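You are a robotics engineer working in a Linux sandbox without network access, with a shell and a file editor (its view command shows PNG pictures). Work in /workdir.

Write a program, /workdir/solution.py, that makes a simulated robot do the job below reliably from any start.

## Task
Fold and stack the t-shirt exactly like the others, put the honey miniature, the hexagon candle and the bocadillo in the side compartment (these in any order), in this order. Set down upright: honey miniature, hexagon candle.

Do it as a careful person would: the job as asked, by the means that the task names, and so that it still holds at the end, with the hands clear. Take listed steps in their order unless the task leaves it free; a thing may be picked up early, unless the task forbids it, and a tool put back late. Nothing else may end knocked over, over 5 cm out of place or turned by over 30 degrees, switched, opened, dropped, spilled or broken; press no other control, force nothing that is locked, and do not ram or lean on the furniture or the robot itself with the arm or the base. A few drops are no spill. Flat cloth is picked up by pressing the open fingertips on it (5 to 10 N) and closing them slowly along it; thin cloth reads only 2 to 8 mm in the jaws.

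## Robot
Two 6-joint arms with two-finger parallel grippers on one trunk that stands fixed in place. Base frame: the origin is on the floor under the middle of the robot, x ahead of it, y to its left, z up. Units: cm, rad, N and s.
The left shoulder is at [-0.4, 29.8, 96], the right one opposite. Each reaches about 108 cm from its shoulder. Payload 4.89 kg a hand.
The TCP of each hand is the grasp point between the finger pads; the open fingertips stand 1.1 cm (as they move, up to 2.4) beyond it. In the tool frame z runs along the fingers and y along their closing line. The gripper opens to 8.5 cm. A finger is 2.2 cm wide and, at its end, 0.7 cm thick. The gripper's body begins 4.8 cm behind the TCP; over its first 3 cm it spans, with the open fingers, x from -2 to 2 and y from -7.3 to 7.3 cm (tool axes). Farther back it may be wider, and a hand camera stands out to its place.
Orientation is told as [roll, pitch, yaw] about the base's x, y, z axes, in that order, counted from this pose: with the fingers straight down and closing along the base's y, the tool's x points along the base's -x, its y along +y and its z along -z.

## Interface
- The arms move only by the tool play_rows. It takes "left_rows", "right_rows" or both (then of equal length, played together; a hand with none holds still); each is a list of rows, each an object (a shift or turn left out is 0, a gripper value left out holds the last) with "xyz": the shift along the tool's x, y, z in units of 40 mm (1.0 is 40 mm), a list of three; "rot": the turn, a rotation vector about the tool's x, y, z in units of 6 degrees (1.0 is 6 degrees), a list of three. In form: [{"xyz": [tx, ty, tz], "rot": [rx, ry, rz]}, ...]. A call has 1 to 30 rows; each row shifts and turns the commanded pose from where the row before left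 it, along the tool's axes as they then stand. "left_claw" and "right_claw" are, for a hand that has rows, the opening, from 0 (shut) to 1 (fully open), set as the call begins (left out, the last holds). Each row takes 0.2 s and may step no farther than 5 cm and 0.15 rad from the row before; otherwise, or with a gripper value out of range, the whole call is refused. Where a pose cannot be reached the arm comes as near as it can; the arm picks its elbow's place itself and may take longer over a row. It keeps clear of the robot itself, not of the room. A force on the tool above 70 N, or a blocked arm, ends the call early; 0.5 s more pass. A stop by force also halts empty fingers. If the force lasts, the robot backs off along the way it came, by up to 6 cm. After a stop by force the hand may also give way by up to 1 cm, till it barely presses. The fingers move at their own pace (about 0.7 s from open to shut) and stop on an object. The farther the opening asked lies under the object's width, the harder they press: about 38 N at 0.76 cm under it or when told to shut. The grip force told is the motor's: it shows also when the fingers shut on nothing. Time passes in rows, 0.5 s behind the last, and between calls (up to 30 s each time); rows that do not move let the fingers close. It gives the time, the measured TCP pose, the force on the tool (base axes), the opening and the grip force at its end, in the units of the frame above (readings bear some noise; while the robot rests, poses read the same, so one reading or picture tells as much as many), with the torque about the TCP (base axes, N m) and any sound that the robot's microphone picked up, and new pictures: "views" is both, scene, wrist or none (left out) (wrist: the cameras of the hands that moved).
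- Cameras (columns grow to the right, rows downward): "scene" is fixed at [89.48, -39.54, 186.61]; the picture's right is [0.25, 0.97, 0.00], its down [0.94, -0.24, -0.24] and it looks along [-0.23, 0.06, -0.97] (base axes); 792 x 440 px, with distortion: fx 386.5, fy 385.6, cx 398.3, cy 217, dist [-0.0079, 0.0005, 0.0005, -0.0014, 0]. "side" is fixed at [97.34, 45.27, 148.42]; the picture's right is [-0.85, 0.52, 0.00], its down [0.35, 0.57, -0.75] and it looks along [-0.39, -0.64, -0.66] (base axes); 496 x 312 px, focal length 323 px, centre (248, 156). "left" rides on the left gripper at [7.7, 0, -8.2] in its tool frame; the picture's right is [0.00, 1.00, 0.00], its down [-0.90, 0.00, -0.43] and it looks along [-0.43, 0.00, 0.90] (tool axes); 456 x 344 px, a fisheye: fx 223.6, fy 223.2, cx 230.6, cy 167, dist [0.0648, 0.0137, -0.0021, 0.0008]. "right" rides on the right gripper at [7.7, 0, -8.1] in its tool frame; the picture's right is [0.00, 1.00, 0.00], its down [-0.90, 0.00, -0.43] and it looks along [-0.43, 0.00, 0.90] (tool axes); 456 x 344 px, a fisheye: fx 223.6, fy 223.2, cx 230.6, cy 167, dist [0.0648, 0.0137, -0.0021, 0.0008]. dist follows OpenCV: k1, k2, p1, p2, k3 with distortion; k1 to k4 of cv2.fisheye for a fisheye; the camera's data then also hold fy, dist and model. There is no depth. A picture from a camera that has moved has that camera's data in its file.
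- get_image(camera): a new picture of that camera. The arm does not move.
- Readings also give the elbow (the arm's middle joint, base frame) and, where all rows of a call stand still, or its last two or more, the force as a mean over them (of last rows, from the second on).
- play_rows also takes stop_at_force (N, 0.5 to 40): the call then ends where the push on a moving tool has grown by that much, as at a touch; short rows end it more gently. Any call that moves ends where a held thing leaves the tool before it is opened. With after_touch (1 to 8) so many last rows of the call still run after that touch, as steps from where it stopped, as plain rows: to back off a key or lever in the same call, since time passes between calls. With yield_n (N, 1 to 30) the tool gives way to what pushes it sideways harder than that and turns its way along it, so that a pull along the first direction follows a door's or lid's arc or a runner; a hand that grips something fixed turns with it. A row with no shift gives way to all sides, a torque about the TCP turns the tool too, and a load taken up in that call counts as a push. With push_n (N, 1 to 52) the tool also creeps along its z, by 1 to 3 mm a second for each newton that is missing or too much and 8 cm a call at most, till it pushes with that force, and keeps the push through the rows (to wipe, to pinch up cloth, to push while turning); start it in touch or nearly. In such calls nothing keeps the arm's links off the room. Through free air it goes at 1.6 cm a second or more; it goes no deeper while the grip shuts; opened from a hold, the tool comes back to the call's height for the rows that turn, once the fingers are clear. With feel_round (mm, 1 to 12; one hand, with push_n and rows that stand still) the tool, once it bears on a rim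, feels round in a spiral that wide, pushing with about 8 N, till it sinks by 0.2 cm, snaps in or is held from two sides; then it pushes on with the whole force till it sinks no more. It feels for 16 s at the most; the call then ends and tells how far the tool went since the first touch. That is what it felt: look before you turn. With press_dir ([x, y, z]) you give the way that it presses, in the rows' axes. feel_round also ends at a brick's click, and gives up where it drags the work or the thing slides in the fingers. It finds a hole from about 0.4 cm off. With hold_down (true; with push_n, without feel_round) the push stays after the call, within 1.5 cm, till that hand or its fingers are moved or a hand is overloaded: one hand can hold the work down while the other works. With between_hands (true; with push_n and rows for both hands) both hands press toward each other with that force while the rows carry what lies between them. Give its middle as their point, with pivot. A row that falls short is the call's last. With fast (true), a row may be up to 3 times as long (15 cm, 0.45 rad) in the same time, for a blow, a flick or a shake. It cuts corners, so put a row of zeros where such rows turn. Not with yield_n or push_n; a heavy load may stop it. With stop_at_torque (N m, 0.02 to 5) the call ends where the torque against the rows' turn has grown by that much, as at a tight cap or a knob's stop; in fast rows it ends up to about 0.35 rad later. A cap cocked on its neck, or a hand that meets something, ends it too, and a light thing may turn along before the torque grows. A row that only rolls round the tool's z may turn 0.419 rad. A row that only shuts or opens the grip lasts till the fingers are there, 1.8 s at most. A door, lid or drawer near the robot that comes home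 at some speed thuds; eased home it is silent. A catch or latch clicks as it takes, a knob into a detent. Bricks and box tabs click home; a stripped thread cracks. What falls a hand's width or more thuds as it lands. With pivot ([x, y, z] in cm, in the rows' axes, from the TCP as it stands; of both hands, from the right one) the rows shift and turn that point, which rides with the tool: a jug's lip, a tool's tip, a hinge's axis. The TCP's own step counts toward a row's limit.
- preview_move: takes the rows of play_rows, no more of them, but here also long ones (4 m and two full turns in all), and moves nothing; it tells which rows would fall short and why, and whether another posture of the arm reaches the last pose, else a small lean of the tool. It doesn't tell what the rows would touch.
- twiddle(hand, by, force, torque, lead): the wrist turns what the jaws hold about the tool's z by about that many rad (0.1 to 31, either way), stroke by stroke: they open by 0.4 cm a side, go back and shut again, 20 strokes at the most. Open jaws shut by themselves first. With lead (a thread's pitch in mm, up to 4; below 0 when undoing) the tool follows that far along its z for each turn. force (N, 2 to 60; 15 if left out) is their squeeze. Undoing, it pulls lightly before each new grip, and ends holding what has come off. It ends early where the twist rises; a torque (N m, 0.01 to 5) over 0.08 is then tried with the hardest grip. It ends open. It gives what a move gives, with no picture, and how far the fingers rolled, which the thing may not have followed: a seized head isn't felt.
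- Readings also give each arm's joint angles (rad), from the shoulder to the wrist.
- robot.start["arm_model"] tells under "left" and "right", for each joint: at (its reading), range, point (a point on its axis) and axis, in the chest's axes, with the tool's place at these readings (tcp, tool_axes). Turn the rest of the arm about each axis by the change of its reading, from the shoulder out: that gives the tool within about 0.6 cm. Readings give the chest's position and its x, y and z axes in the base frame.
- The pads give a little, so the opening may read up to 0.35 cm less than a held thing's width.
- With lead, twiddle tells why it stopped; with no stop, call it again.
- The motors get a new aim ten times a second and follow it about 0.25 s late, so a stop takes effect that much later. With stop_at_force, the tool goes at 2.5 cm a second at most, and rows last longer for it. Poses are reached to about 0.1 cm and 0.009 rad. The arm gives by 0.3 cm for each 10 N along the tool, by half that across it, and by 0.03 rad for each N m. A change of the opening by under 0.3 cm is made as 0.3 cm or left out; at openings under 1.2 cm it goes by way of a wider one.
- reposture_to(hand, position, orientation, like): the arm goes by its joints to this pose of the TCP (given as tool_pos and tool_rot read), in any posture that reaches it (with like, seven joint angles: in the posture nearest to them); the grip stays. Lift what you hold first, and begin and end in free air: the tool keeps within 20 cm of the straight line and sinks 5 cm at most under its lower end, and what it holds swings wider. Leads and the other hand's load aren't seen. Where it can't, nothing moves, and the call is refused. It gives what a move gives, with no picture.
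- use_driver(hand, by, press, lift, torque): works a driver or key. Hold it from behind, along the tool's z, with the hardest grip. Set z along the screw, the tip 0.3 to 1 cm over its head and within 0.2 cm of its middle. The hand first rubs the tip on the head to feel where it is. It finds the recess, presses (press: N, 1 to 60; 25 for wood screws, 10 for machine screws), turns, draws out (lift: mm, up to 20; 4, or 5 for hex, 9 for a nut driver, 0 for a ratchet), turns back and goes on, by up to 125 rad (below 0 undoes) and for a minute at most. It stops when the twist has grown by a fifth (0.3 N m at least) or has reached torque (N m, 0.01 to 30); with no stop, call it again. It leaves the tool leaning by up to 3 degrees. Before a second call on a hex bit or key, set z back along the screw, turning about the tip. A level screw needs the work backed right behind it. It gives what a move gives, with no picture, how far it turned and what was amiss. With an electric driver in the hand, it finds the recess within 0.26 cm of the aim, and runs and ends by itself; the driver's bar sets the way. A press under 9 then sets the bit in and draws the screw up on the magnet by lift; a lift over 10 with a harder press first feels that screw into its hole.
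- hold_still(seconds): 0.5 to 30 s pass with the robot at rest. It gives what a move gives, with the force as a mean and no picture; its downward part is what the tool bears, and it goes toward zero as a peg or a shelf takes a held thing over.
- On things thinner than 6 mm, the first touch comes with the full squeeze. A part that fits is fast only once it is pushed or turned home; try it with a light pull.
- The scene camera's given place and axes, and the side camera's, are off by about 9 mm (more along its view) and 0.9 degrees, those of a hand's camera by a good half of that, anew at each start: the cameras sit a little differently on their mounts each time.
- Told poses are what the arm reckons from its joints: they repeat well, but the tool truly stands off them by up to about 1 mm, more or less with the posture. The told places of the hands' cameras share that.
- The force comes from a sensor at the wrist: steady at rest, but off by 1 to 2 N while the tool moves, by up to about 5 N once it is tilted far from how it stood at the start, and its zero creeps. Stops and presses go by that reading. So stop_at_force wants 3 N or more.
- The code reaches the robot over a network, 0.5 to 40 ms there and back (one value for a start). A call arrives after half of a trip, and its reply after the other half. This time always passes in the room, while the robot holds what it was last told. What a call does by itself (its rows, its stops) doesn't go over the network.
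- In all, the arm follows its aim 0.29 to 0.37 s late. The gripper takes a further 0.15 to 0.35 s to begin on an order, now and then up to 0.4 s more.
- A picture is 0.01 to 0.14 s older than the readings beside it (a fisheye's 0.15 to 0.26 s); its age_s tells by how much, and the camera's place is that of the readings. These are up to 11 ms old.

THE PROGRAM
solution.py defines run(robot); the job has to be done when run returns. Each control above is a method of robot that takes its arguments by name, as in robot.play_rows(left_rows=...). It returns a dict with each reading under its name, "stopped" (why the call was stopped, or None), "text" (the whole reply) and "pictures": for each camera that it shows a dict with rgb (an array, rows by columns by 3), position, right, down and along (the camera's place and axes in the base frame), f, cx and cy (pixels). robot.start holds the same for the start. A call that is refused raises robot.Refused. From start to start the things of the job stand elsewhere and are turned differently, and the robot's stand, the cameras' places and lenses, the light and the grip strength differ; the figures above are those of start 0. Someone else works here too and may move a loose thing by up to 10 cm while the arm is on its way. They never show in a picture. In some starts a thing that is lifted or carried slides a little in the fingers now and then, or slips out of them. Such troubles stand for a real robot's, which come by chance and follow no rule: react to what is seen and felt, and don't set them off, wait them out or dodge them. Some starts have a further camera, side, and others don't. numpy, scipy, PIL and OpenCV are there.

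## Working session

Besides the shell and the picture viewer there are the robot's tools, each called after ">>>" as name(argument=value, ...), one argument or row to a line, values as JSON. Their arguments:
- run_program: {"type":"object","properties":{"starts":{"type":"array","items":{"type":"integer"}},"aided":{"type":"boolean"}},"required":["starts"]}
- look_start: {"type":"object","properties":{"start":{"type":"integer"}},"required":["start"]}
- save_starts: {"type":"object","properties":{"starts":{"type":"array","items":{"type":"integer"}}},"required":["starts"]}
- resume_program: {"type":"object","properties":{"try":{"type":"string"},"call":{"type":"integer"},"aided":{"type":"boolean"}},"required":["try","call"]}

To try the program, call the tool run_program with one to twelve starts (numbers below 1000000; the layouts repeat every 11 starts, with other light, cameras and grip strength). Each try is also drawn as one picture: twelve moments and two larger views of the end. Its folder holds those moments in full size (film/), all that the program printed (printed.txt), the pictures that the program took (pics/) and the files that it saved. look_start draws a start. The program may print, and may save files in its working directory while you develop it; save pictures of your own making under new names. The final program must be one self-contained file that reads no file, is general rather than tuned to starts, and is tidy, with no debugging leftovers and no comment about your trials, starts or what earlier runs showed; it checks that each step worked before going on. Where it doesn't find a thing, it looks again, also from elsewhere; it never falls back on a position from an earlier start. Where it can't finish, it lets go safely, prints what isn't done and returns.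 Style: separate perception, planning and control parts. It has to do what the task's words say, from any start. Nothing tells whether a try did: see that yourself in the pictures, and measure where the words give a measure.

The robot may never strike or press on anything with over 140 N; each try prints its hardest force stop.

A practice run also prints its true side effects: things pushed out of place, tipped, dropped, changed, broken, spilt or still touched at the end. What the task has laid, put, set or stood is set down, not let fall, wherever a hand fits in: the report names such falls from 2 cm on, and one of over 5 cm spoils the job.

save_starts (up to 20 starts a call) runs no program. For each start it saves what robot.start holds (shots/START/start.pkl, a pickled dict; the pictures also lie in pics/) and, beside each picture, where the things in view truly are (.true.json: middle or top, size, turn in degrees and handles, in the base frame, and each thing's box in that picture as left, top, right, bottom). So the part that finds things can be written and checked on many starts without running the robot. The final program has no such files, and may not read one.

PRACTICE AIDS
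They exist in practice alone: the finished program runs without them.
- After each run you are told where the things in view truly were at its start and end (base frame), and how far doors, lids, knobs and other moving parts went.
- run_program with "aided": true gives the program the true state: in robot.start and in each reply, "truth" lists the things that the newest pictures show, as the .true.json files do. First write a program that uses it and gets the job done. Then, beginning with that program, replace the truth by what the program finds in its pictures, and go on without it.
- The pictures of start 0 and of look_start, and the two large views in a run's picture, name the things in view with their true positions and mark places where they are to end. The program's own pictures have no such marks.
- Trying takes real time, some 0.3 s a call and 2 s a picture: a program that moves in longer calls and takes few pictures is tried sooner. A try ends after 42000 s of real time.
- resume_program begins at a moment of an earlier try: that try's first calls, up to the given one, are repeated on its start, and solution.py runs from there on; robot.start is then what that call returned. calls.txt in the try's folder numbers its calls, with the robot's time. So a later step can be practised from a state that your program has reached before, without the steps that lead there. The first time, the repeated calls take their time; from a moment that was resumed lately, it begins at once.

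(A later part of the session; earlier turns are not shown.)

View /workdir/v/m0.png

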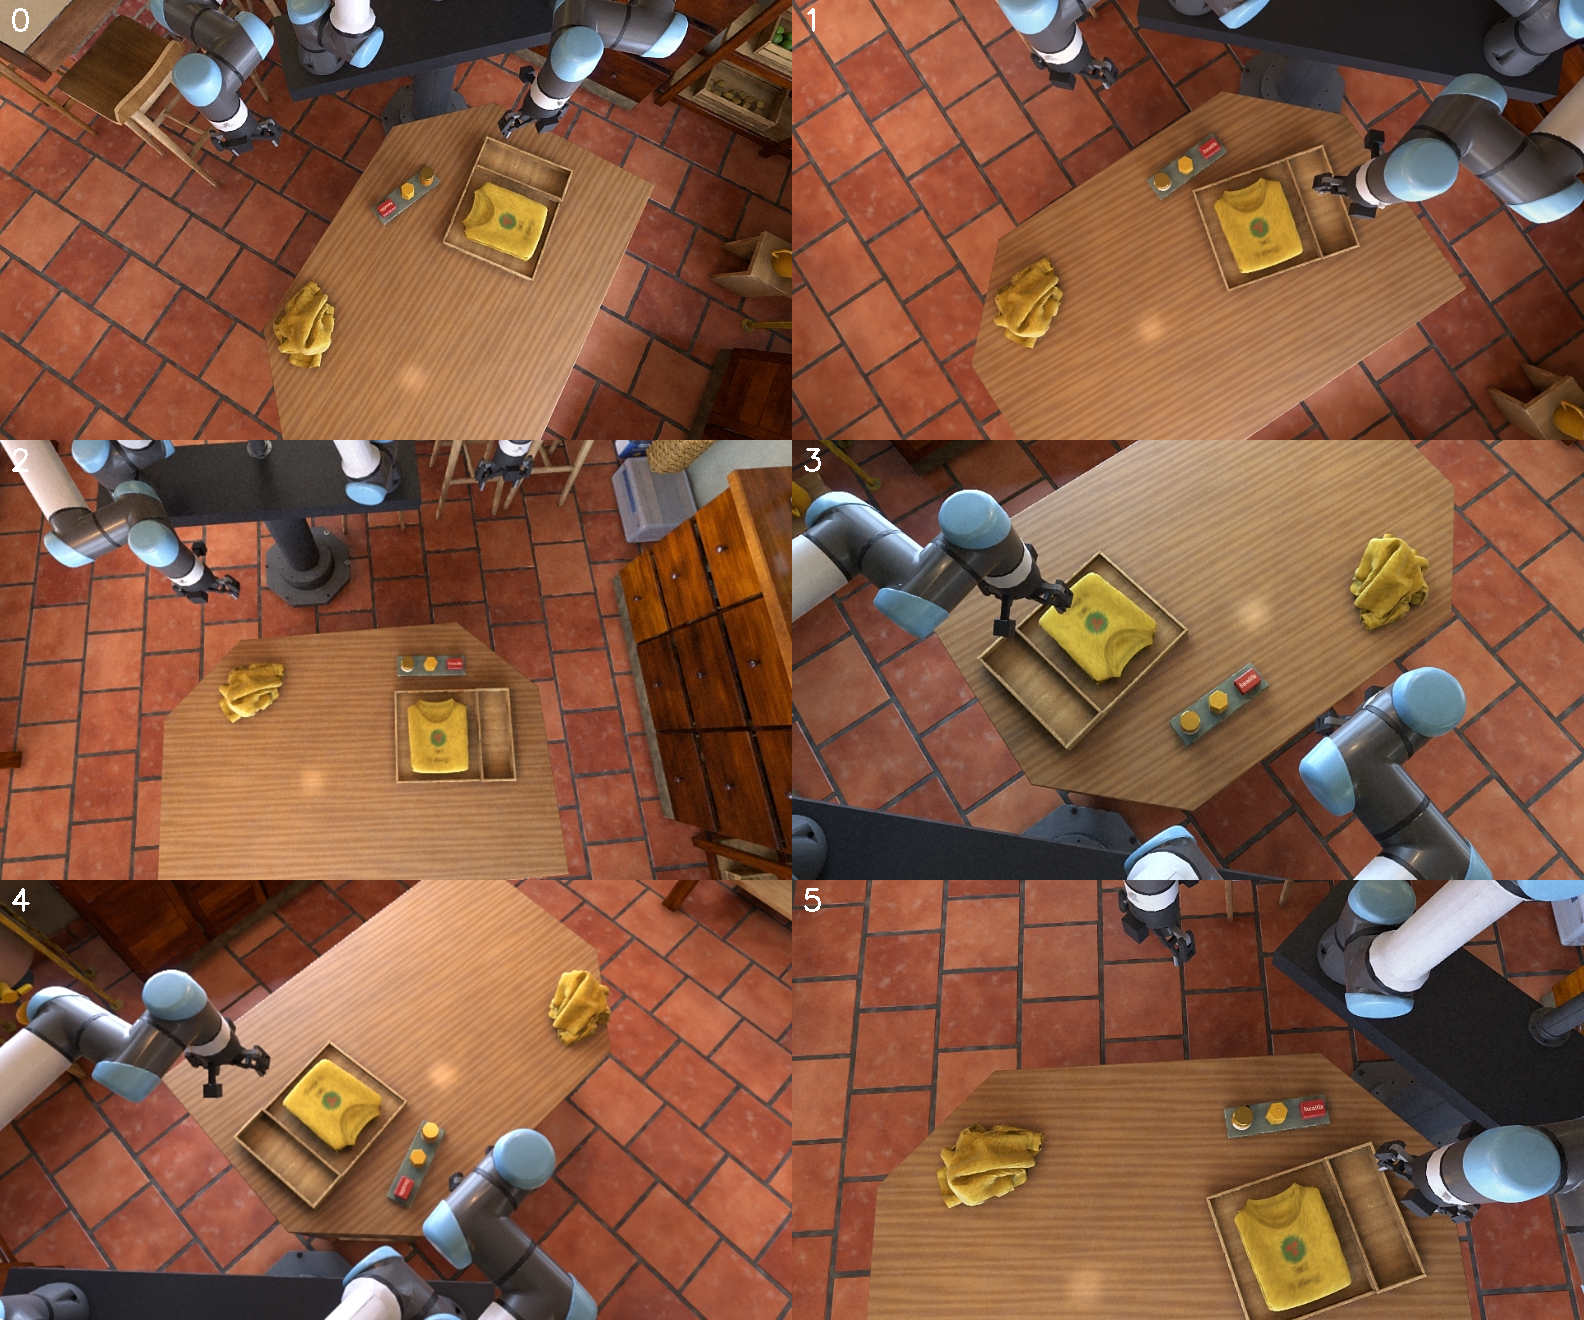

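View /workdir/v/m1.png

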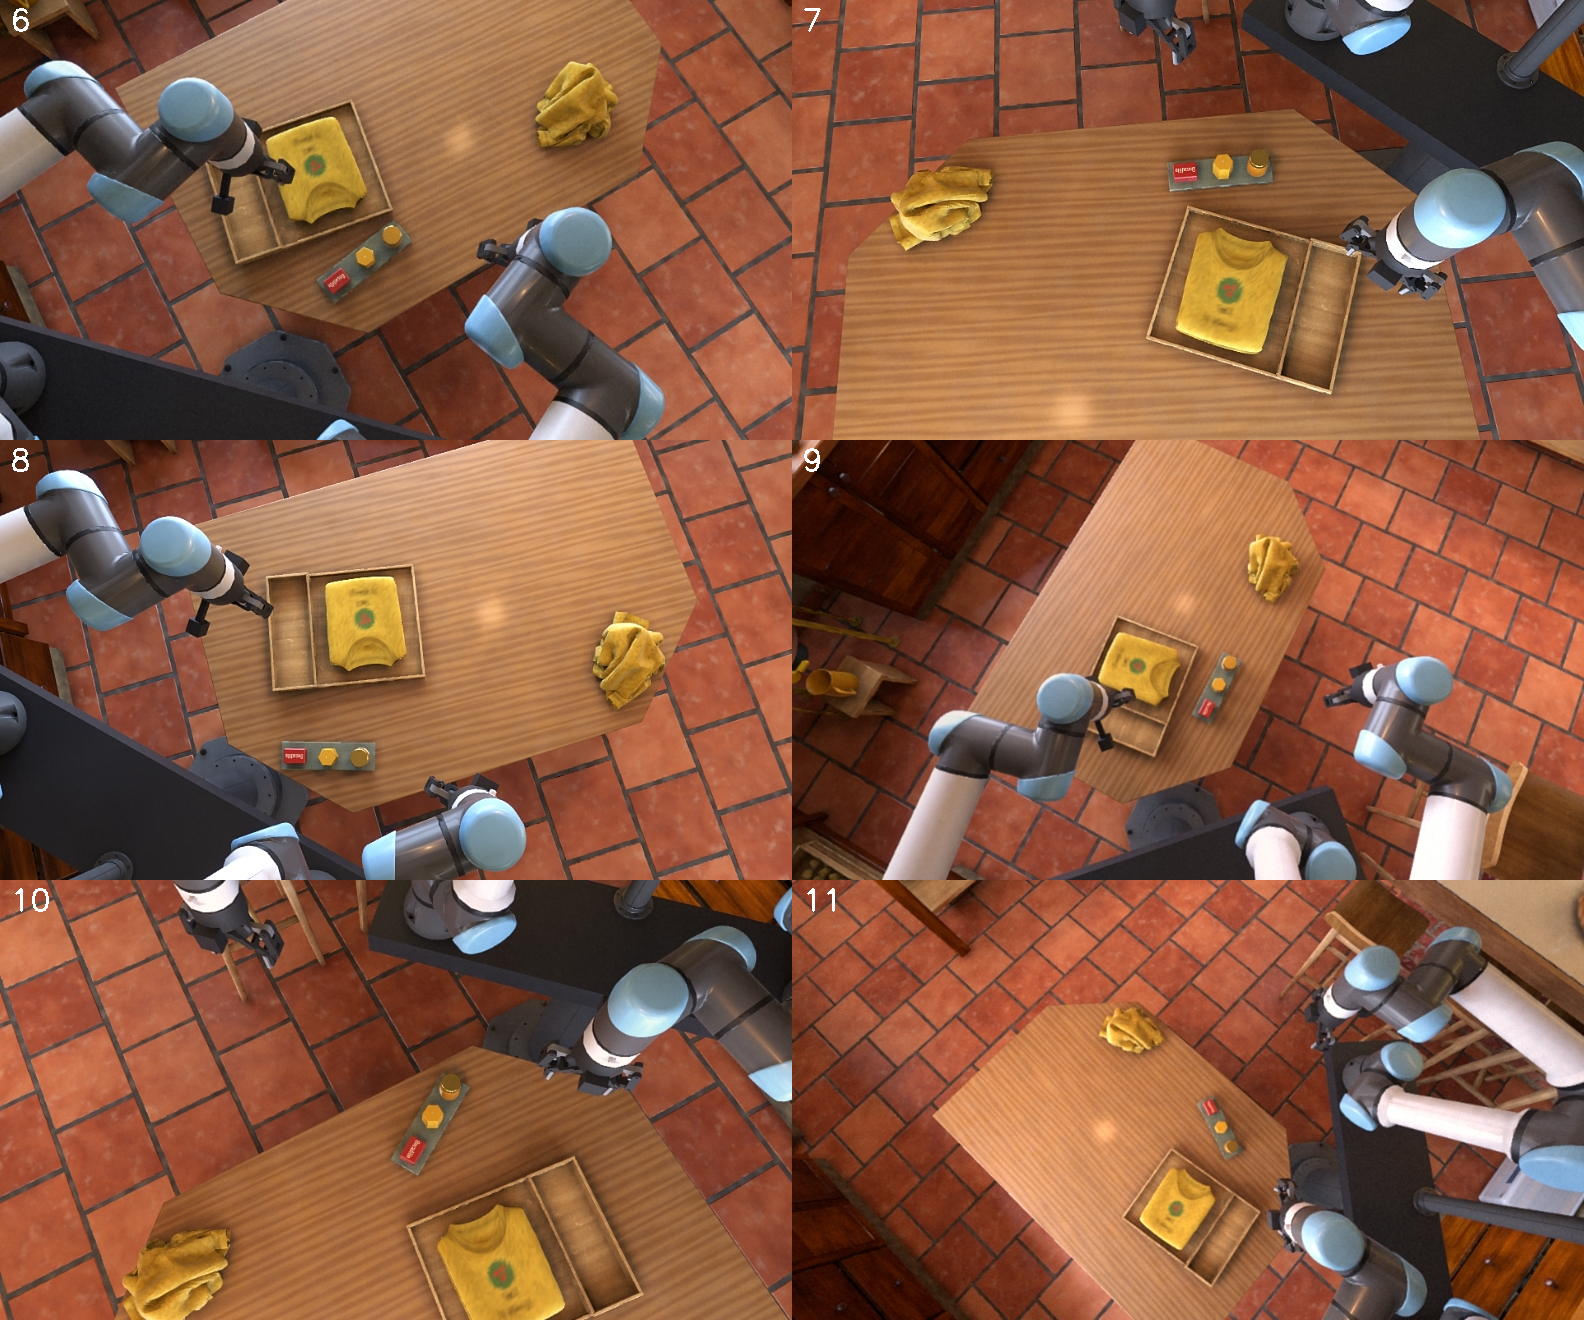

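```bash
cd /workdir; python3 -c "
import json,pickle
for s in range(20):
    t=json.load(open(f'shots/{s}/pics/000_scene.true.json'))
    d=pickle.load(open(f'shots/{s}/start.pkl','rb'))
    print('--',s, list(d['pictures']), d['left_tool_pos'],d['right_tool_pos'])
    for th in t['things']:
        th.pop('box',None)
        if s<11 or th['name'].endswith('t-shirt') and 'folded' not in th['name'] or 'hamper' in th['name']: print('  ',' '.join(f'{v}' if k=='name' else f'{k}={v}' for k,v in th.items() if k not in ('tilt','foot_top_z','corners','own_corners')))
"
```

```text
-- 0 ['scene', 'right', 'left', 'side'] [56.07, 0.63, 103.73] [43.46, -62.05, 101.76]
   yellow t-shirt centre=[86.6, -64.5, 77.7] top_z=85.0 lies_open=0.2 neck=[84.5, -68.8, 74.7]
   honey miniature centre=[53.6, -21.0, 78.1] size=[4.2, 4.2, 5.7] yaw=-67.0
   side compartment top=[58.3, 8.3, 75.1] size=[9.0, 26.4] yaw=142.0
   hexagon candle centre=[56.5, -27.7, 77.8] size=[4.2, 3.6, 5.0] yaw=-67.0
   bocadillo centre=[59.6, -34.9, 76.6] size=[5.0, 3.4, 2.6] yaw=-67.0
   folded yellow t-shirt centre=[72.1, -2.6, 78.2] size=[18.9, 22.9, 2.1] yaw=142.0
   gift hamper centre=[68.3, 0.4, 76.3] size=[36.0, 28.0, 3.6] yaw=142.0
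   folded yellow t-shirt centre=[72.2, -3.3, 76.1] size=[18.9, 22.9, 2.1] yaw=141.0
   gift board centre=[56.7, -28.1, 74.9] size=[22.0, 6.5, 0.8] yaw=-67.0
-- 1 ['scene', 'right', 'left', 'side'] [56.01, -2.6, 106.1] [44.02, -56.13, 107.53]
   yellow t-shirt centre=[95.2, -68.1, 77.7] top_z=85.0 lies_open=0.19 neck=[93.8, -72.6, 74.7]
   honey miniature centre=[57.5, -40.2, 78.1] size=[4.2, 4.2, 5.7] yaw=137.0
   side compartment top=[54.6, 1.3, 75.1] size=[9.0, 26.4] yaw=120.0
   hexagon candle centre=[52.1, -35.3, 77.8] size=[4.2, 3.6, 5.0] yaw=137.0
   bocadillo centre=[46.3, -29.9, 76.6] size=[5.0, 3.4, 2.6] yaw=137.0
   folded yellow t-shirt centre=[63.5, -13.9, 78.2] size=[18.9, 22.9, 2.1] yaw=121.0
   gift hamper centre=[61.1, -9.7, 76.3] size=[36.0, 28.0, 3.6] yaw=120.0
   folded yellow t-shirt centre=[63.2, -13.7, 76.1] size=[18.9, 22.9, 2.1] yaw=120.0
   gift board centre=[51.8, -34.9, 74.9] size=[22.0, 6.5, 0.8] yaw=137.0
-- 2 ['scene', 'right', 'left', 'side'] [29.64, 73.9, 103.66] [55.96, -3.93, 102.69]
   yellow t-shirt centre=[77.2, -4.7, 77.7] top_z=85.0 lies_open=0.19 neck=[73.0, -6.9, 74.7]
   honey miniature centre=[73.7, 45.1, 78.1] size=[4.2, 4.2, 5.7] yaw=86.0
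   side compartment top=[97.6, 70.1, 75.1] size=[9.0, 26.4] yaw=86.0
   hexagon candle centre=[74.2, 52.4, 77.8] size=[4.2, 3.6, 5.0] yaw=86.0
   bocadillo centre=[74.7, 60.3, 76.6] size=[5.0, 3.4, 2.6] yaw=86.0
-- 3 ['scene', 'right', 'left', 'side'] [55.97, -0.76, 101.93] [41.43, -56.98, 103.2]
   yellow t-shirt centre=[82.4, -68.8, 77.7] top_z=85.0 lies_open=0.19 neck=[80.4, -73.1, 74.7]
   honey miniature centre=[43.4, -29.7, 78.1] size=[4.2, 4.2, 5.7] yaw=-45.0
   side compartment top=[46.5, 2.8, 75.1] size=[9.0, 26.4] yaw=146.0
   hexagon candle centre=[48.6, -34.9, 77.8] size=[4.2, 3.6, 5.0] yaw=-45.0
   bocadillo centre=[54.2, -40.4, 76.6] size=[5.0, 3.4, 2.6] yaw=-45.0
   folded yellow t-shirt centre=[61.0, -7.1, 78.2] size=[18.9, 22.9, 2.1] yaw=146.0
   gift hamper centre=[57.0, -4.4, 76.3] size=[36.0, 28.0, 3.6] yaw=146.0
   folded yellow t-shirt centre=[61.2, -7.8, 76.1] size=[18.9, 22.9, 2.1] yaw=145.0
   gift board centre=[49.0, -35.2, 74.9] size=[22.0, 6.5, 0.8] yaw=-45.0
-- 4 ['scene', 'right', 'left', 'side'] [56.01, -0.54, 105.78] [33.73, -49.81, 105.19]
   yellow t-shirt centre=[89.9, -82.7, 77.7] top_z=85.0 lies_open=0.19 neck=[87.6, -86.8, 74.7]
   honey miniature centre=[51.3, -40.7, 78.1] size=[4.2, 4.2, 5.7] yaw=156.0
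   side compartment top=[44.4, -5.0, 75.1] size=[9.0, 26.4] yaw=142.0
   hexagon candle centre=[44.6, -37.7, 77.8] size=[4.2, 3.6, 5.0] yaw=156.0
   bocadillo centre=[37.4, -34.5, 76.6] size=[5.0, 3.4, 2.6] yaw=156.0
   folded yellow t-shirt centre=[58.4, -15.7, 78.2] size=[18.9, 22.9, 2.1] yaw=143.0
   gift hamper centre=[54.5, -12.8, 76.3] size=[36.0, 28.0, 3.6] yaw=142.0
   folded yellow t-shirt centre=[58.5, -16.5, 76.1] size=[18.9, 22.9, 2.1] yaw=142.0
   gift board centre=[44.1, -37.5, 74.9] size=[22.0, 6.5, 0.8] yaw=156.0
-- 5 ['scene', 'right', 'left', 'side'] [46.61, -8.69, 106.05] [41.98, -64.42, 106.14]
   yellow t-shirt centre=[91.8, -69.5, 77.7] top_z=85.0 lies_open=0.19 neck=[89.6, -73.7, 74.7]
   honey miniature centre=[49.8, -36.1, 78.1] size=[4.2, 4.2, 5.7] yaw=140.0
   side compartment top=[47.2, -3.6, 75.1] size=[9.0, 26.4] yaw=150.0
   hexagon candle centre=[44.2, -31.5, 77.8] size=[4.2, 3.6, 5.0] yaw=140.0
   bocadillo centre=[38.1, -26.4, 76.6] size=[5.0, 3.4, 2.6] yaw=140.0
   folded yellow t-shirt centre=[62.5, -12.3, 78.2] size=[18.9, 22.9, 2.1] yaw=150.0
   gift hamper centre=[58.3, -10.0, 76.3] size=[36.0, 28.0, 3.6] yaw=150.0
   folded yellow t-shirt centre=[62.6, -12.9, 76.1] size=[18.9, 22.9, 2.1] yaw=150.0
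   gift board centre=[43.8, -31.2, 74.9] size=[22.0, 6.5, 0.8] yaw=140.0
-- 6 ['scene', 'right', 'left', 'side'] [56.03, -1.64, 103.27] [51.73, -48.29, 104.69]
   yellow t-shirt centre=[95.2, -59.1, 77.7] top_z=85.0 lies_open=0.19 neck=[92.4, -62.9, 74.7]
   honey miniature centre=[54.6, -25.8, 78.1] size=[4.2, 4.2, 5.7] yaw=144.0
   side compartment top=[54.7, 8.9, 75.1] size=[9.0, 26.4] yaw=125.0
   hexagon candle centre=[48.7, -21.5, 77.8] size=[4.2, 3.6, 5.0] yaw=144.0
   bocadillo centre=[42.4, -16.8, 76.6] size=[5.0, 3.4, 2.6] yaw=144.0
   folded yellow t-shirt centre=[64.8, -5.5, 78.2] size=[18.9, 22.9, 2.1] yaw=125.0
   gift hamper centre=[62.0, -1.6, 76.3] size=[36.0, 28.0, 3.6] yaw=125.0
   folded yellow t-shirt centre=[64.2, -5.2, 76.1] size=[18.9, 22.9, 2.1] yaw=124.0
   gift board centre=[48.3, -21.2, 74.9] size=[22.0, 6.5, 0.8] yaw=144.0
-- 7 ['scene', 'right', 'left', 'side'] [56.02, -1.73, 104.85] [48.9, -50.63, 108.84]
   yellow t-shirt centre=[91.1, -76.5, 77.7] top_z=85.0 lies_open=0.19 neck=[89.4, -81.0, 74.7]
   honey miniature centre=[43.2, -30.6, 78.1] size=[4.2, 4.2, 5.7] yaw=-46.0
   side compartment top=[60.2, -2.5, 75.1] size=[9.0, 26.4] yaw=113.0
   hexagon candle centre=[48.3, -35.8, 77.8] size=[4.2, 3.6, 5.0] yaw=-46.0
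   bocadillo centre=[53.8, -41.4, 76.6] size=[5.0, 3.4, 2.6] yaw=-46.0
   gift hamper centre=[65.2, -14.4, 76.3] size=[36.0, 28.0, 3.6] yaw=113.0
   folded yellow t-shirt centre=[67.1, -18.8, 78.2] size=[18.9, 22.9, 2.1] yaw=113.0
   folded yellow t-shirt centre=[67.1, -19.0, 76.1] size=[18.9, 22.9, 2.1] yaw=112.0
   gift board centre=[48.6, -36.2, 74.9] size=[22.0, 6.5, 0.8] yaw=-46.0
-- 8 ['scene', 'right', 'left', 'side'] [55.92, -3.9, 104.2] [43.11, -56.42, 106.41]
   yellow t-shirt centre=[88.8, -81.0, 77.7] top_z=85.0 lies_open=0.19 neck=[89.3, -85.7, 74.7]
   honey miniature centre=[38.6, -35.8, 78.1] size=[4.2, 4.2, 5.7] yaw=117.0
   side compartment top=[56.9, -7.0, 75.1] size=[9.0, 26.4] yaw=124.0
   hexagon candle centre=[35.3, -29.3, 77.8] size=[4.2, 3.6, 5.0] yaw=117.0
   bocadillo centre=[31.7, -22.3, 76.6] size=[5.0, 3.4, 2.6] yaw=117.0
   gift hamper centre=[64.0, -17.7, 76.3] size=[36.0, 28.0, 3.6] yaw=124.0
   folded yellow t-shirt centre=[66.7, -21.7, 78.2] size=[18.9, 22.9, 2.1] yaw=124.0
   folded yellow t-shirt centre=[66.1, -21.4, 76.1] size=[18.9, 22.9, 2.1] yaw=123.0
   gift board centre=[35.1, -28.9, 74.9] size=[22.0, 6.5, 0.8] yaw=117.0
-- 9 ['scene', 'right', 'left', 'side'] [55.77, -5.26, 104.11] [41.48, -58.96, 103.73]
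   yellow t-shirt centre=[86.4, -62.8, 77.7] top_z=85.0 lies_open=0.2 neck=[84.2, -67.0, 74.7]
   honey miniature centre=[59.5, -38.9, 78.1] size=[4.2, 4.2, 5.7] yaw=135.0
   side compartment top=[52.8, -1.6, 75.1] size=[9.0, 26.4] yaw=141.0
   hexagon candle centre=[54.3, -33.8, 77.8] size=[4.2, 3.6, 5.0] yaw=135.0
   bocadillo centre=[48.7, -28.2, 76.6] size=[5.0, 3.4, 2.6] yaw=135.0
   folded yellow t-shirt centre=[66.5, -12.7, 78.2] size=[18.9, 22.9, 2.1] yaw=141.0
   gift hamper centre=[62.7, -9.7, 76.3] size=[36.0, 28.0, 3.6] yaw=141.0
   folded yellow t-shirt centre=[66.5, -13.4, 76.1] size=[18.9, 22.9, 2.1] yaw=140.0
   gift board centre=[54.0, -33.4, 74.9] size=[22.0, 6.5, 0.8] yaw=135.0
-- 10 ['scene', 'right', 'left', 'side'] [46.69, -8.33, 102.37] [44.77, -64.42, 111.7]
   yellow t-shirt centre=[96.4, -67.9, 77.7] top_z=85.0 lies_open=0.2 neck=[93.6, -71.7, 74.7]
   honey miniature centre=[45.2, -28.2, 78.1] size=[4.2, 4.2, 5.7] yaw=-14.0
   side compartment top=[66.3, 3.9, 75.1] size=[9.0, 26.4] yaw=129.0
   hexagon candle centre=[52.3, -29.9, 77.8] size=[4.2, 3.6, 5.0] yaw=-14.0
   bocadillo centre=[60.0, -31.8, 76.6] size=[5.0, 3.4, 2.6] yaw=-14.0
   gift board centre=[52.8, -30.1, 74.9] size=[22.0, 6.5, 0.8] yaw=-14.0
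   gift hamper centre=[74.3, -6.2, 76.3] size=[36.0, 28.0, 3.6] yaw=129.0
   folded yellow t-shirt centre=[77.4, -9.9, 78.2] size=[18.9, 22.9, 2.1] yaw=129.0
   folded yellow t-shirt centre=[76.8, -9.7, 76.1] size=[18.9, 22.9, 2.1] yaw=128.0
-- 11 ['scene', 'right', 'left', 'side'] [47.13, -5.24, 111.21] [34.09, -48.96, 110.63]
   yellow t-shirt centre=[86.6, -64.5, 77.7] top_z=85.0 lies_open=0.2 neck=[84.5, -68.8, 74.7]
   gift hamper centre=[68.3, 0.4, 76.3] size=[36.0, 28.0, 3.6] yaw=142.0
-- 12 ['scene', 'right', 'left', 'side'] [46.63, -8.51, 103.34] [37.81, -46.46, 104.75]
   yellow t-shirt centre=[95.2, -68.1, 77.7] top_z=85.0 lies_open=0.19 neck=[93.8, -72.6, 74.7]
   gift hamper centre=[61.1, -9.7, 76.3] size=[36.0, 28.0, 3.6] yaw=120.0
-- 13 ['scene', 'right', 'left', 'side'] [56.88, 53.01, 106.05] [55.95, -3.14, 108.8]
   yellow t-shirt centre=[77.2, -4.7, 77.7] top_z=85.0 lies_open=0.19 neck=[73.0, -6.9, 74.7]
-- 14 ['scene', 'right', 'left', 'side'] [56.02, -2.27, 106.84] [45.76, -57.9, 103.43]
   yellow t-shirt centre=[82.4, -68.8, 77.7] top_z=85.0 lies_open=0.19 neck=[80.4, -73.1, 74.7]
   gift hamper centre=[57.0, -4.4, 76.3] size=[36.0, 28.0, 3.6] yaw=146.0
-- 15 ['scene', 'right', 'left', 'side'] [56.05, -0.53, 106.94] [42.12, -46.8, 105.8]
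   yellow t-shirt centre=[90.0, -82.6, 77.7] top_z=85.0 lies_open=0.19 neck=[87.6, -86.8, 74.7]
   gift hamper centre=[54.5, -12.8, 76.3] size=[36.0, 28.0, 3.6] yaw=142.0
-- 16 ['scene', 'right', 'left', 'side'] [56.02, -1.61, 103.88] [49.21, -56.7, 109.41]
   yellow t-shirt centre=[91.8, -69.5, 77.7] top_z=85.0 lies_open=0.19 neck=[89.6, -73.7, 74.7]
   gift hamper centre=[58.3, -10.0, 76.3] size=[36.0, 28.0, 3.6] yaw=150.0
-- 17 ['scene', 'right', 'left', 'side'] [55.49, -7.93, 104.33] [47.31, -54.72, 104.11]
   yellow t-shirt centre=[95.2, -59.1, 77.7] top_z=85.0 lies_open=0.19 neck=[92.4, -62.9, 74.7]
   gift hamper centre=[62.0, -1.6, 76.3] size=[36.0, 28.0, 3.6] yaw=125.0
-- 18 ['scene', 'right', 'left', 'side'] [55.9, -4.35, 106.52] [51.98, -54.24, 111.37]
   yellow t-shirt centre=[91.1, -76.6, 77.7] top_z=85.0 lies_open=0.19 neck=[89.4, -81.0, 74.7]
   gift hamper centre=[65.2, -14.4, 76.3] size=[36.0, 28.0, 3.6] yaw=113.0
-- 19 ['scene', 'right', 'left', 'side'] [55.83, -5.32, 105.87] [35.69, -47.48, 106.44]
   yellow t-shirt centre=[88.8, -81.0, 77.7] top_z=85.0 lies_open=0.19 neck=[89.3, -85.7, 74.7]
   gift hamper centre=[64.0, -17.7, 76.3] size=[36.0, 28.0, 3.6] yaw=124.0
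```

```bash
mkdir -p /workdir/dev; cd /workdir/dev; cat > geo.py <<'EOF'
import numpy as np, cv2
from scipy.spatial.transform import Rotation as Rot

class Cam:
    def __init__(s, p):
        s.rgb = p.get('rgb'); s.pos = np.array(p['position'], float)
        s.R = np.array([p['right'], p['down'], p['along']], float)
        s.fx = p['f']; s.fy = p.get('fy', p['f']); s.cx = p['cx']; s.cy = p['cy']
        s.model = p.get('model', 'pin'); s.dist = np.array(p.get('dist', [0]*5), float)
    def project(s, P):
        P = np.asarray(P, float)
        q = (P - s.pos) @ s.R.T
        if s.model == 'fisheye':
            r = np.hypot(q[..., 0], q[..., 1]) + 1e-9
            t = np.arctan2(r, q[..., 2]); k = s.dist; t2 = t*t
            td = t*(1 + t2*(k[0] + t2*(k[1] + t2*(k[2] + t2*k[3]))))
            x, y = q[..., 0]/r*td, q[..., 1]/r*td
        else:
            z = np.maximum(q[..., 2], 1e-3)
            x, y = q[..., 0]/z, q[..., 1]/z
            k1, k2, p1, p2, k3 = s.dist; r2 = np.minimum(x*x + y*y, 4)
            g = 1 + r2*(k1 + r2*(k2 + r2*k3))
            x, y = x*g + 2*p1*x*y + p2*(r2 + 2*x*x), y*g + p1*(r2 + 2*y*y) + 2*p2*x*y
        return np.stack([s.fx*x + s.cx, s.fy*y + s.cy], -1)
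    def rays(s, uv):
        uv = np.asarray(uv, float)
        x = (uv[..., 0] - s.cx)/s.fx; y = (uv[..., 1] - s.cy)/s.fy
        if s.model == 'fisheye':
            td = np.hypot(x, y) + 1e-9; t = td.copy(); k = s.dist
            for _ in range(8):
                t2 = t*t
                t = t - (t*(1 + t2*(k[0] + t2*(k[1] + t2*(k[2] + t2*k[3])))) - td)/(1 + t2*(3*k[0] + t2*(5*k[1] + t2*(7*k[2] + 9*t2*k[3]))))
            d = np.stack([x/td*np.sin(t), y/td*np.sin(t), np.cos(t)], -1)
        else:
            k1, k2, p1, p2, k3 = s.dist; a, b = x.copy(), y.copy()
            for _ in range(5):
                r2 = a*a + b*b; g = 1 + r2*(k1 + r2*(k2 + r2*k3))
                a, b = (x - 2*p1*a*b - p2*(r2 + 2*a*a))/g, (y - p1*(r2 + 2*b*b) - 2*p2*a*b)/g
            d = np.stack([a, b, np.ones_like(a)], -1); d /= np.linalg.norm(d, axis=-1, keepdims=True)
        return d @ s.R
    def on_plane(s, uv, z):
        d = s.rays(uv)
        return s.pos + d*((z - s.pos[2])/d[..., 2])[..., None]

def ortho(cam, x0, x1, y0, y1, z, res):
    """robot at the bottom, +x up, +y left"""
    xs = np.arange(x1, x0, -res); ys = np.arange(y1, y0, -res)
    X, Y = np.meshgrid(xs, ys, indexing='ij')
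    uv = cam.project(np.stack([X, Y, np.full_like(X, z)], -1)).astype(np.float32)
    return cv2.remap(cam.rgb, uv[..., 0], uv[..., 1], cv2.INTER_CUBIC)
EOF
cat > t1.py <<'EOF'
import pickle, numpy as np, cv2
from geo import *
ims=[]
for s in range(12):
    ss={10:21}.get(s,s) if False else s
    d=pickle.load(open(f'../shots/{ss}/start.pkl','rb'))
    res=0.45
    im=ortho(Cam(d['pictures']['scene']),-5,165,-110,110,74.5,res).copy()
    f=lambda x,y:(int((110-y)/res),int((165-x)/res))
    for y,c in((42,(0,255,0)),(-42,(0,255,255))):
        for r in (92,108): cv2.circle(im,f(6,y),int(r/res),c,1)
    cv2.putText(im,str(s),(10,30),0,1,(255,255,255),2)
    ims.append(im)
m=np.vstack([np.hstack(ims[3*i:3*i+3]) for i in range(4)])
cv2.imwrite('../v/m0.png',m[...,::-1])
EOF
python3 t1.py
```

```text
(no output)
```

View /workdir/v/m0.png

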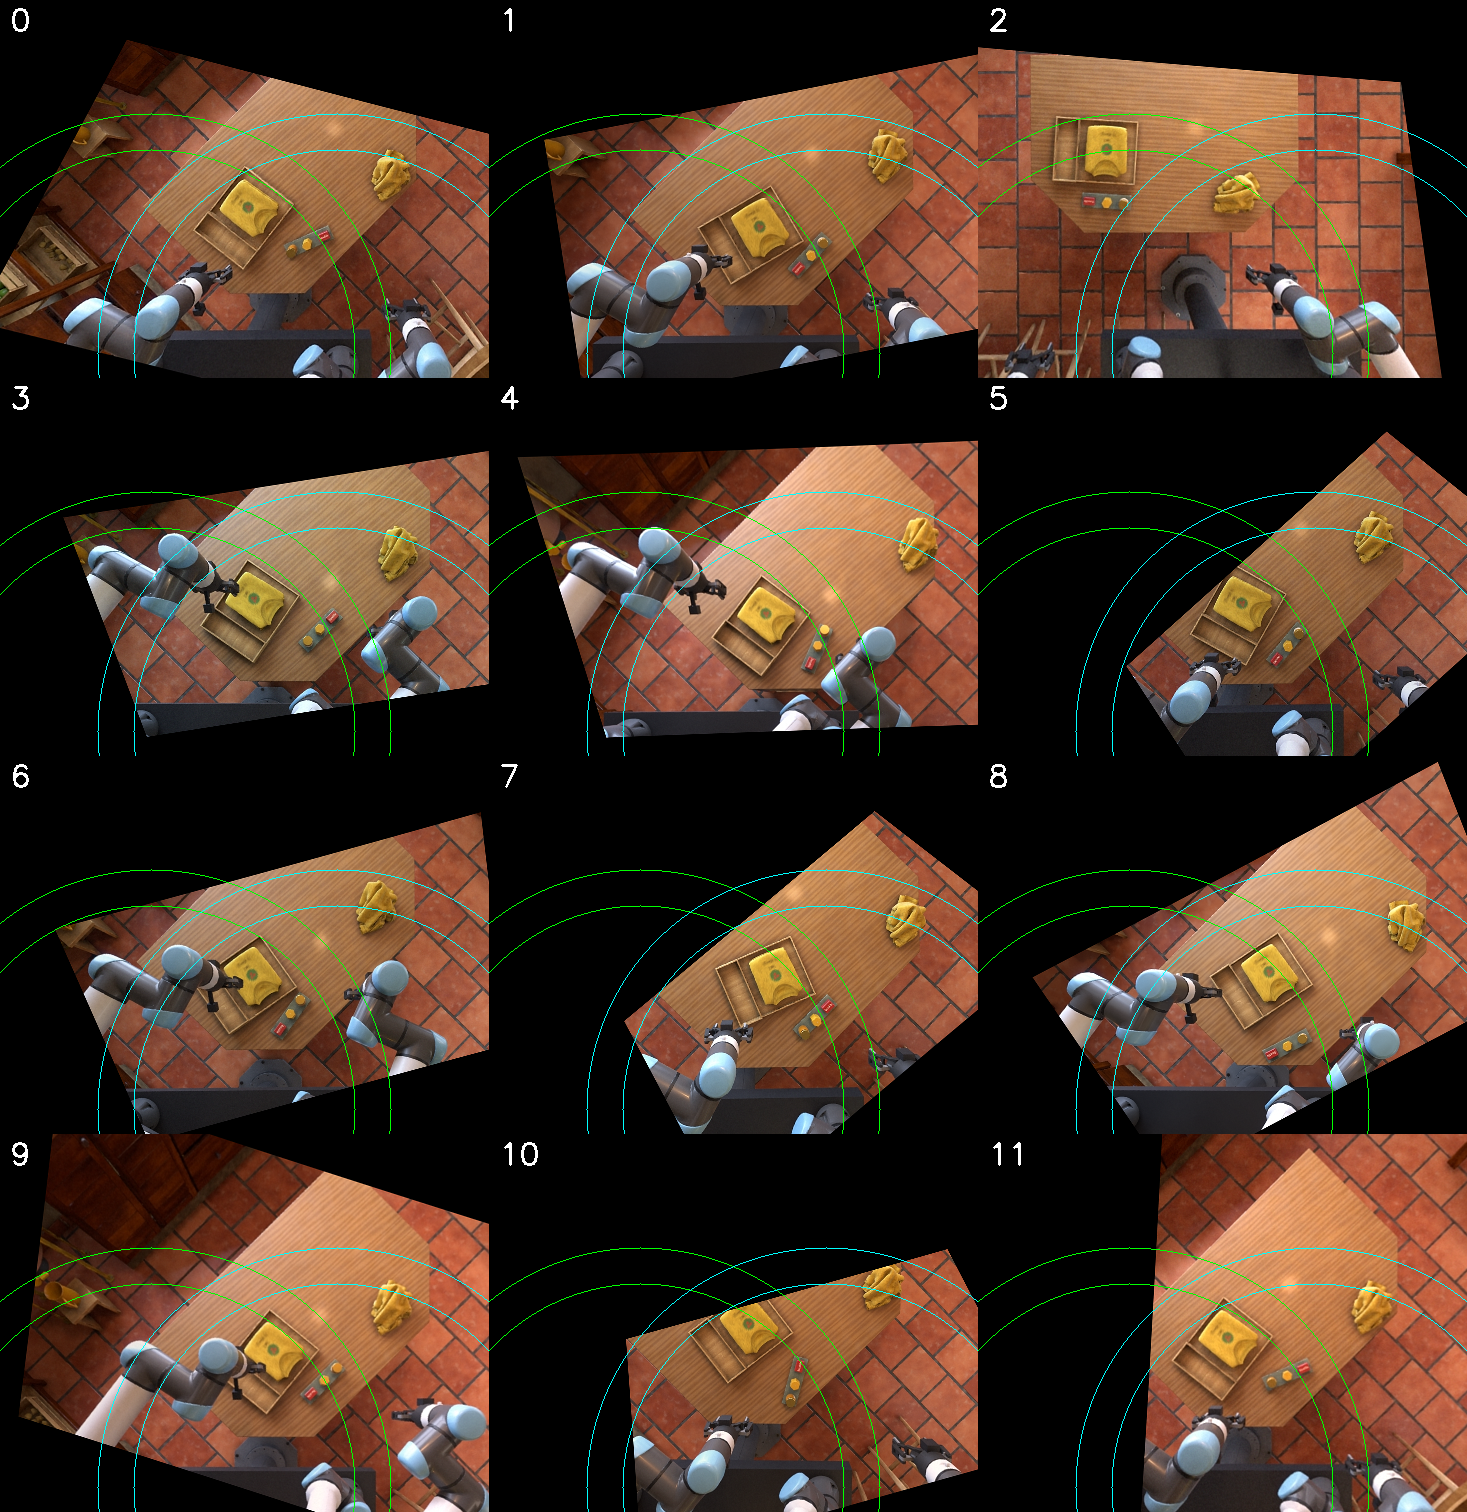

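```bash
cd /workdir/dev; cat > ctl.py <<'EOF'
import numpy as np, time, pickle, os
from scipy.spatial.transform import Rotation as Rot
from geo import *
R0 = np.diag([-1., 1., -1.])
def rpy2R(r): return Rot.from_euler('xyz', r).as_matrix() @ R0
def R2rpy(R): return Rot.from_matrix(R @ R0).as_euler('xyz')
def unit(v):
    v = np.asarray(v, float); return v/np.linalg.norm(v)
def frame(z, y):
    z = unit(z); y = np.asarray(y, float); y = unit(y - z*(y @ z))
    return np.stack([np.cross(y, z), y, z], 1)
def down(yaw, tilt=0., toward=None):
    """fingers down, camera behind (towards -heading); tilt leans the fingertips towards the heading `toward`"""
    R = rpy2R([0, 0, yaw])
    a = yaw if toward is None else toward
    return Rot.from_rotvec(tilt*np.array([np.sin(a), -np.cos(a), 0])).as_matrix() @ R

class Bot:
    def __init__(s, robot):
        s.r = robot; s.last = robot.start; s.n = 0; s.t0 = time.time()
    def pose(s, h): return np.array(s.last[h+'_tool_pos']), rpy2R(s.last[h+'_tool_rot'])
    def log(s, tag=''):
        L = s.last
        print(f"[{L['clock']:.1f} real {time.time()-s.t0:.0f}] {tag}", *[f"{h[0]}: p{np.round(L[h+'_tool_pos'],1)} F{np.round(L[h+'_force'],1)} w{L[h+'_width']} g{L[h+'_grip_force']}" for h in ('left', 'right')], L.get('stopped') or '', flush=True)
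    def play(s, **k):
        s.last = s.r.play_rows(**k); return s.last
    def rows(s, start, poses):
        p, R = start; out = []
        for q, Q in poses:
            out.append({'xyz': list(R.T @ (q - p)/4), 'rot': list(Rot.from_matrix(R.T @ Q).as_rotvec()/np.radians(6))})
            p, R = q, Q
        return out
    def path(s, paths, **k):
        n = len(next(iter(paths.values())))
        for i in range(0, n, 30):
            s.play(**{h+'_rows': s.rows(s.pose(h), P[i:i+30]) for h, P in paths.items()}, **k)
            if s.last['stopped']: break
        return s.last
    def move(s, goals, step=3.5, turn=0.12, **k):
        n = 1; seg = {}
        for h, (q, Q) in goals.items():
            p, R = s.pose(h); q = p if q is None else np.array(q, float); Q = R if Q is None else Q
            w = Rot.from_matrix(R.T @ Q).as_rotvec(); seg[h] = p, R, q, w
            n = max(n, int(np.ceil(np.linalg.norm(q - p)/step)), int(np.ceil(np.linalg.norm(w)/turn)))
        return s.path({h: [(p + (q - p)*t, R @ Rot.from_rotvec(w*t).as_matrix()) for t in np.arange(1, n+1)/n] for h, (p, R, q, w) in seg.items()}, **k)
    def claw(s, h, v, n=1, **k):
        return s.play(**{h+'_rows': [{}]*n, h+'_claw': v}, **k)
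    def pic(s, c, tag=None):
        r = s.r.get_image(camera=c); p = r['pictures'][c]
        if tag:
            pickle.dump({'pic': p, 'truth': r.get('truth'), 'state': {k: v for k, v in r.items() if k not in ('pictures', 'text')}}, open(f'{tag}_{c}.pkl', 'wb'))
        for t in r.get('truth') or []:
            if t['name'] == 'yellow t-shirt': print('   truth', tag, c, {k: t[k] for k in t if k not in ('name', 'box', 'corners')})
        return Cam(p)
EOF
cat > ../solution.py <<'EOF'
import sys, os, time
sys.path.insert(0, '/workdir/dev')
def run(robot):
    print(os.getcwd(), os.path.exists('/workdir/dev/ctl.py'))
    from ctl import Bot, np, down
    b = Bot(robot)
    print(robot.start.keys(), type(robot.start.get('truth')))
    b.log('start')
    b.move({'right': ([84, -63, 100], down(-0.25))}); b.log('over')
    b.pic('right', 'a')
    b.move({'right': ([86, -64, 79], None)}, stop_at_force=6); b.log('down')
    b.claw('right', 0); b.log('shut')
    b.move({'right': ([80, -60, 115], None)}); b.log('lift')
    b.move({'right': ([70, -50, 140], None)}); b.log('lift')
    for c in ('scene', 'side', 'right'): b.pic(c, 'b')
    b.log('pics')
    print(b.last['text'])
EOF
```

```text
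(no output)
```

>>> run_program(
  starts=[0],
  aided=true,
)

```text
start 0: the program ran to its end; ended at 21 s after 9 calls; force stops 0; side effects: farm tee is still touched; picture: runs/003_start0/film.png
truly, at the start (base frame, cm): yellow t-shirt middle [86.6, -64.5, 77.7], its own corners (two of the hem, then the upper outer ends) [[89.2, -62.2, 74.7], [85.8, -63.0, 74.6], [76.7, -61.2, 74.6], [94.3, -71.0, 75.0]], the middle of its top edge [84.5, -68.8, 74.7], 20% lying open; honey miniature middle [53.6, -21.0, 78.1], turned -67.0 degrees; side compartment top [58.3, 8.3, 75.1], turned 142.0 degrees; hexagon candle middle [56.5, -27.7, 77.8], turned -67.0 degrees; bocadillo middle [59.6, -34.9, 76.6], turned -67.0 degrees; folded yellow t-shirt middle [72.1, -2.6, 78.2], turned 142.0 degrees; gift hamper middle [68.3, 0.4, 76.3], turned 142.0 degrees; folded yellow t-shirt middle [72.2, -3.3, 76.1], turned 141.0 degrees; gift board middle [56.7, -28.1, 74.9], turned -67.0 degrees
truly, at the end (base frame, cm): yellow t-shirt middle [74.6, -53.9, 123.6], its own corners (two of the hem, then the upper outer ends) [[76.3, -53.1, 123.2], [73.9, -53.1, 122.4], [64.9, -54.3, 114.8], [82.7, -52.1, 105.2]], the middle of its top edge [73.1, -55.8, 122.8], 14% lying open; honey miniature middle [53.6, -21.0, 78.1], turned -67.0 degrees; side compartment top [58.3, 8.3, 75.1], turned 142.0 degrees; hexagon candle middle [56.5, -27.7, 77.8], turned -67.0 degrees; bocadillo middle [59.6, -34.9, 76.6], turned -67.0 degrees; folded yellow t-shirt middle [72.1, -2.6, 78.2], turned 142.0 degrees; gift hamper middle [68.3, 0.4, 76.3], turned 142.0 degrees; folded yellow t-shirt middle [72.2, -3.3, 76.1], turned 141.0 degrees; gift board middle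 [56.7, -28.1, 74.9], turned -67.0 degrees
[ 56.1   0.6 103.7] F[ 0.5 -0.2 -0.3] w8.53 g0.1 r: p[ 83.9 -63.  100. ] F[-0.1  0.1  0.2] w8.53 g0.0 
   truth a right {'centre': [86.6, -64.5, 77.7], 'top_z': 85.0, 'own_corners': [[89.2, -62.2, 74.7], [85.8, -63.0, 74.6], [76.7, -61.2, 74.6], [94.3, -71.0, 75.0]], 'lies_open': 0.2, 'neck': [84.5, -68.8, 74.7]}
[12.7 real 68] down l: p[ 56.1   0.6 103.7] F[ 0.4 -0.3 -0.3] w8.53 g0.0 r: p[ 86.2 -64.   79.1] F[ 0.3 -0.3  0.3] w8.53 g0.2 
[15.7 real 146] shut l: p[ 56.1   0.6 103.7] F[ 0.4  0.  -0.6] w8.53 g0.0 r: p[ 86.2 -64.   79.2] F[-0.1 -0.6  2.3] w1.08 g37.6 
[18.6 real 233] lift l: p[ 56.1   0.6 103.7] F[ 0.1  0.3 -0.2] w8.53 g0.1 r: p[ 80.  -60.2 114.9] F[-0.2  0.  -1. ] w1.05 g38.0 
[20.5 real 280] lift l: p[ 56.1   0.6 103.7] F[ 0.2  0.3 -0.4] w8.53 g0.1 r: p[ 74.  -54.2 129.7] F[ 0.  -0.2 -0.8] w1.05 g37.9 
   truth b scene {'centre': [74.6, -54.0, 123.6], 'top_z': 133.7, 'own_corners': [[76.3, -53.1, 123.2], [73.9, -53.1, 122.4], [64.9, -54.4, 114.8], [82.7, -52.2, 105.2]], 'lies_open': 0.14, 'neck': [73.1, -55.8, 122.8]}
   truth b side {'centre': [74.6, -53.9, 123.6], 'top_z': 133.7, 'own_corners': [[76.3, -53.1, 123.2], [73.9, -53.1, 122.4], [64.9, -54.3, 114.8], [82.7, -52.1, 105.2]], 'lies_open': 0.14, 'neck': [73.1, -55.8, 122.8]}
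   truth b right {'centre': [74.6, -53.9, 123.6], 'top_z': 133.7, 'own_corners': [[76.3, -53.1, 123.2], [73.9, -53.1, 122.4], [64.9, -54.3, 114.8], [82.7, -52.1, 105.2]], 'lies_open': 0.14, 'neck': [73.1, -55.8, 122.8]}
[20.5 real 285] pics l: p[ 56.1   0.6 103.7] F[ 0.2  0.3 -0.4] w8.53 g0.1 r: p[ 74.  -54.2 129.7] F[ 0.  -0.2 -0.8] w1.05 g37.9 
clock: 20.5
left_tool_pos: [56.07, 0.64, 103.73]
left_tool_rot: [0.0, 0.0, 0.0]
left_force: [0.2, 0.3, -0.4]
left_torque: [-0.04, 0.03, -0.01]
left_width: 8.53
left_grip_force: 0.1
left_joint angles: [0.483, 0.363, 0.0, 1.407, 1.772, 1.571, 0.483]
left_elbow: [19.1, 34.39, 135.69]
right_tool_pos: [73.95, -54.17, 129.71]
right_tool_rot: [0.0, -0.002, -0.244]
right_force: [0.0, -0.2, -0.8]
right_torque: [0.05, -0.02, 0.02]
right_width: 1.05
right_grip_force: 37.9
right_joint angles: [-0.374, 0.773, 0.0, 0.021, 0.798, 1.571, -0.127]
right_elbow: [33.9, -52.19, 126.38]
right hand out of reach, approached as far as the arm can: row 6 (row 6: joint 3 at its end (1 is at the shoulder); short by 2.2 cm and 0.0 rad)
right joints allow a turn about the tool's z of: [3.142, -2.793]
chest position: [-0.01, -0.0, 95.99]
chest axes: [[1.0, 0.0, 0.0], [0.0, 1.0, 0.0], [0.0, 0.0, 1.0]]
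```

```bash
cd /workdir; ls runs/003_start0 runs/003_start0/*/; cat runs/003_start0/calls.txt; head -8 runs/003_start0/printed.txt; which gcc g++ cc clang tcc rustc go as ld; python3 --version; python3 -c "
import pkgutil; print([m.name for m in pkgutil.iter_modules() if 'site-packages' in str(m.module_finder) or 'dist-packages' in str(m.module_finder)])"; lscpu | head -20
```

```text
runs/003_start0:
a_right.pkl
b_right.pkl
b_scene.pkl
b_side.pkl
calls.txt
film
film.png
pics
printed.txt
solution.py

runs/003_start0/film/:
00_0s.png
01_0s.png
02_13s.png
03_13s.png
04_13s.png
05_19s.png
06_19s.png
07_20s.png
08_20s.png
09_20s.png
10_21s.png
11_21s.png

runs/003_start0/pics/:
000_left.json
000_left.png
000_right.json
000_right.png
000_scene.json
000_scene.png
000_side.json
000_side.png
002_right.json
002_right.png
009_scene.json
009_scene.png
010_side.json
010_side.png
011_right.json
011_right.png
1 3.6 s play_rows
2 3.6 s get_image
3 12.7 s play_rows
4 15.7 s play_rows
5 18.6 s play_rows
6 20.5 s play_rows
7 20.5 s get_image
8 20.5 s get_image
9 20.5 s get_image
/workdir/runs/003_start0 True
dict_keys(['stopped', 'text', 'clock', 'left_tool_pos', 'left_tool_rot', 'left_force', 'left_torque', 'left_width', 'left_grip_force', 'left_joint angles', 'left_elbow', 'right_tool_pos', 'right_tool_rot', 'right_force', 'right_torque', 'right_width', 'right_grip_force', 'right_joint angles', 'right_elbow', 'chest position', 'chest axes', 'truth', 'pictures', 'arm_model']) <class 'list'>
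[0.0 real 0] start l: p[ 56.1   0.6 103.7] F[0. 0. 0.] w8.53 g0.2 r: p[ 43.5 -62.  101.8] F[0. 0. 0.] w8.53 g0.1 
[3.6 real 8] over l: p[ 56.1   0.6 103.7] F[ 0.5 -0.2 -0.3] w8.53 g0.1 r: p[ 83.9 -63.  100. ] F[-0.1  0.1  0.2] w8.53 g0.0 
   truth a right {'centre': [86.6, -64.5, 77.7], 'top_z': 85.0, 'own_corners': [[89.2, -62.2, 74.7], [85.8, -63.0, 74.6], [76.7, -61.2, 74.6], [94.3, -71.0, 75.0]], 'lies_open': 0.2, 'neck': [84.5, -68.8, 74.7]}
[12.7 real 68] down l: p[ 56.1   0.6 103.7] F[ 0.4 -0.3 -0.3] w8.53 g0.0 r: p[ 86.2 -64.   79.1] F[ 0.3 -0.3  0.3] w8.53 g0.2 
[15.7 real 146] shut l: p[ 56.1   0.6 103.7] F[ 0.4  0.  -0.6] w8.53 g0.0 r: p[ 86.2 -64.   79.2] F[-0.1 -0.6  2.3] w1.08 g37.6 
[18.6 real 233] lift l: p[ 56.1   0.6 103.7] F[ 0.1  0.3 -0.2] w8.53 g0.1 r: p[ 80.  -60.2 114.9] F[-0.2  0.  -1. ] w1.05 g38.0 
Python 3.13.15
['OpenGL', 'PIL', 'absl', 'etils', 'fsspec', 'glfw', 'importlib_resources', 'mujoco', 'numpy', 'scipy', 'typing_extensions', 'zipp']which: no gcc in (/usr/local/sbin:/usr/local/bin:/usr/sbin:/usr/bin:/sbin:/bin)
which: no g++ in (/usr/local/sbin:/usr/local/bin:/usr/sbin:/usr/bin:/sbin:/bin)
which: no cc in (/usr/local/sbin:/usr/local/bin:/usr/sbin:/usr/bin:/sbin:/bin)
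which: no clang in (/usr/local/sbin:/usr/local/bin:/usr/sbin:/usr/bin:/sbin:/bin)
which: no tcc in (/usr/local/sbin:/usr/local/bin:/usr/sbin:/usr/bin:/sbin:/bin)
which: no rustc in (/usr/local/sbin:/usr/local/bin:/usr/sbin:/usr/bin:/sbin:/bin)
which: no go in (/usr/local/sbin:/usr/local/bin:/usr/sbin:/usr/bin:/sbin:/bin)
which: no as in (/usr/local/sbin:/usr/local/bin:/usr/sbin:/usr/bin:/sbin:/bin)
which: no ld in (/usr/local/sbin:/usr/local/bin:/usr/sbin:/usr/bin:/sbin:/bin)
bash: lscpu: command not found
```

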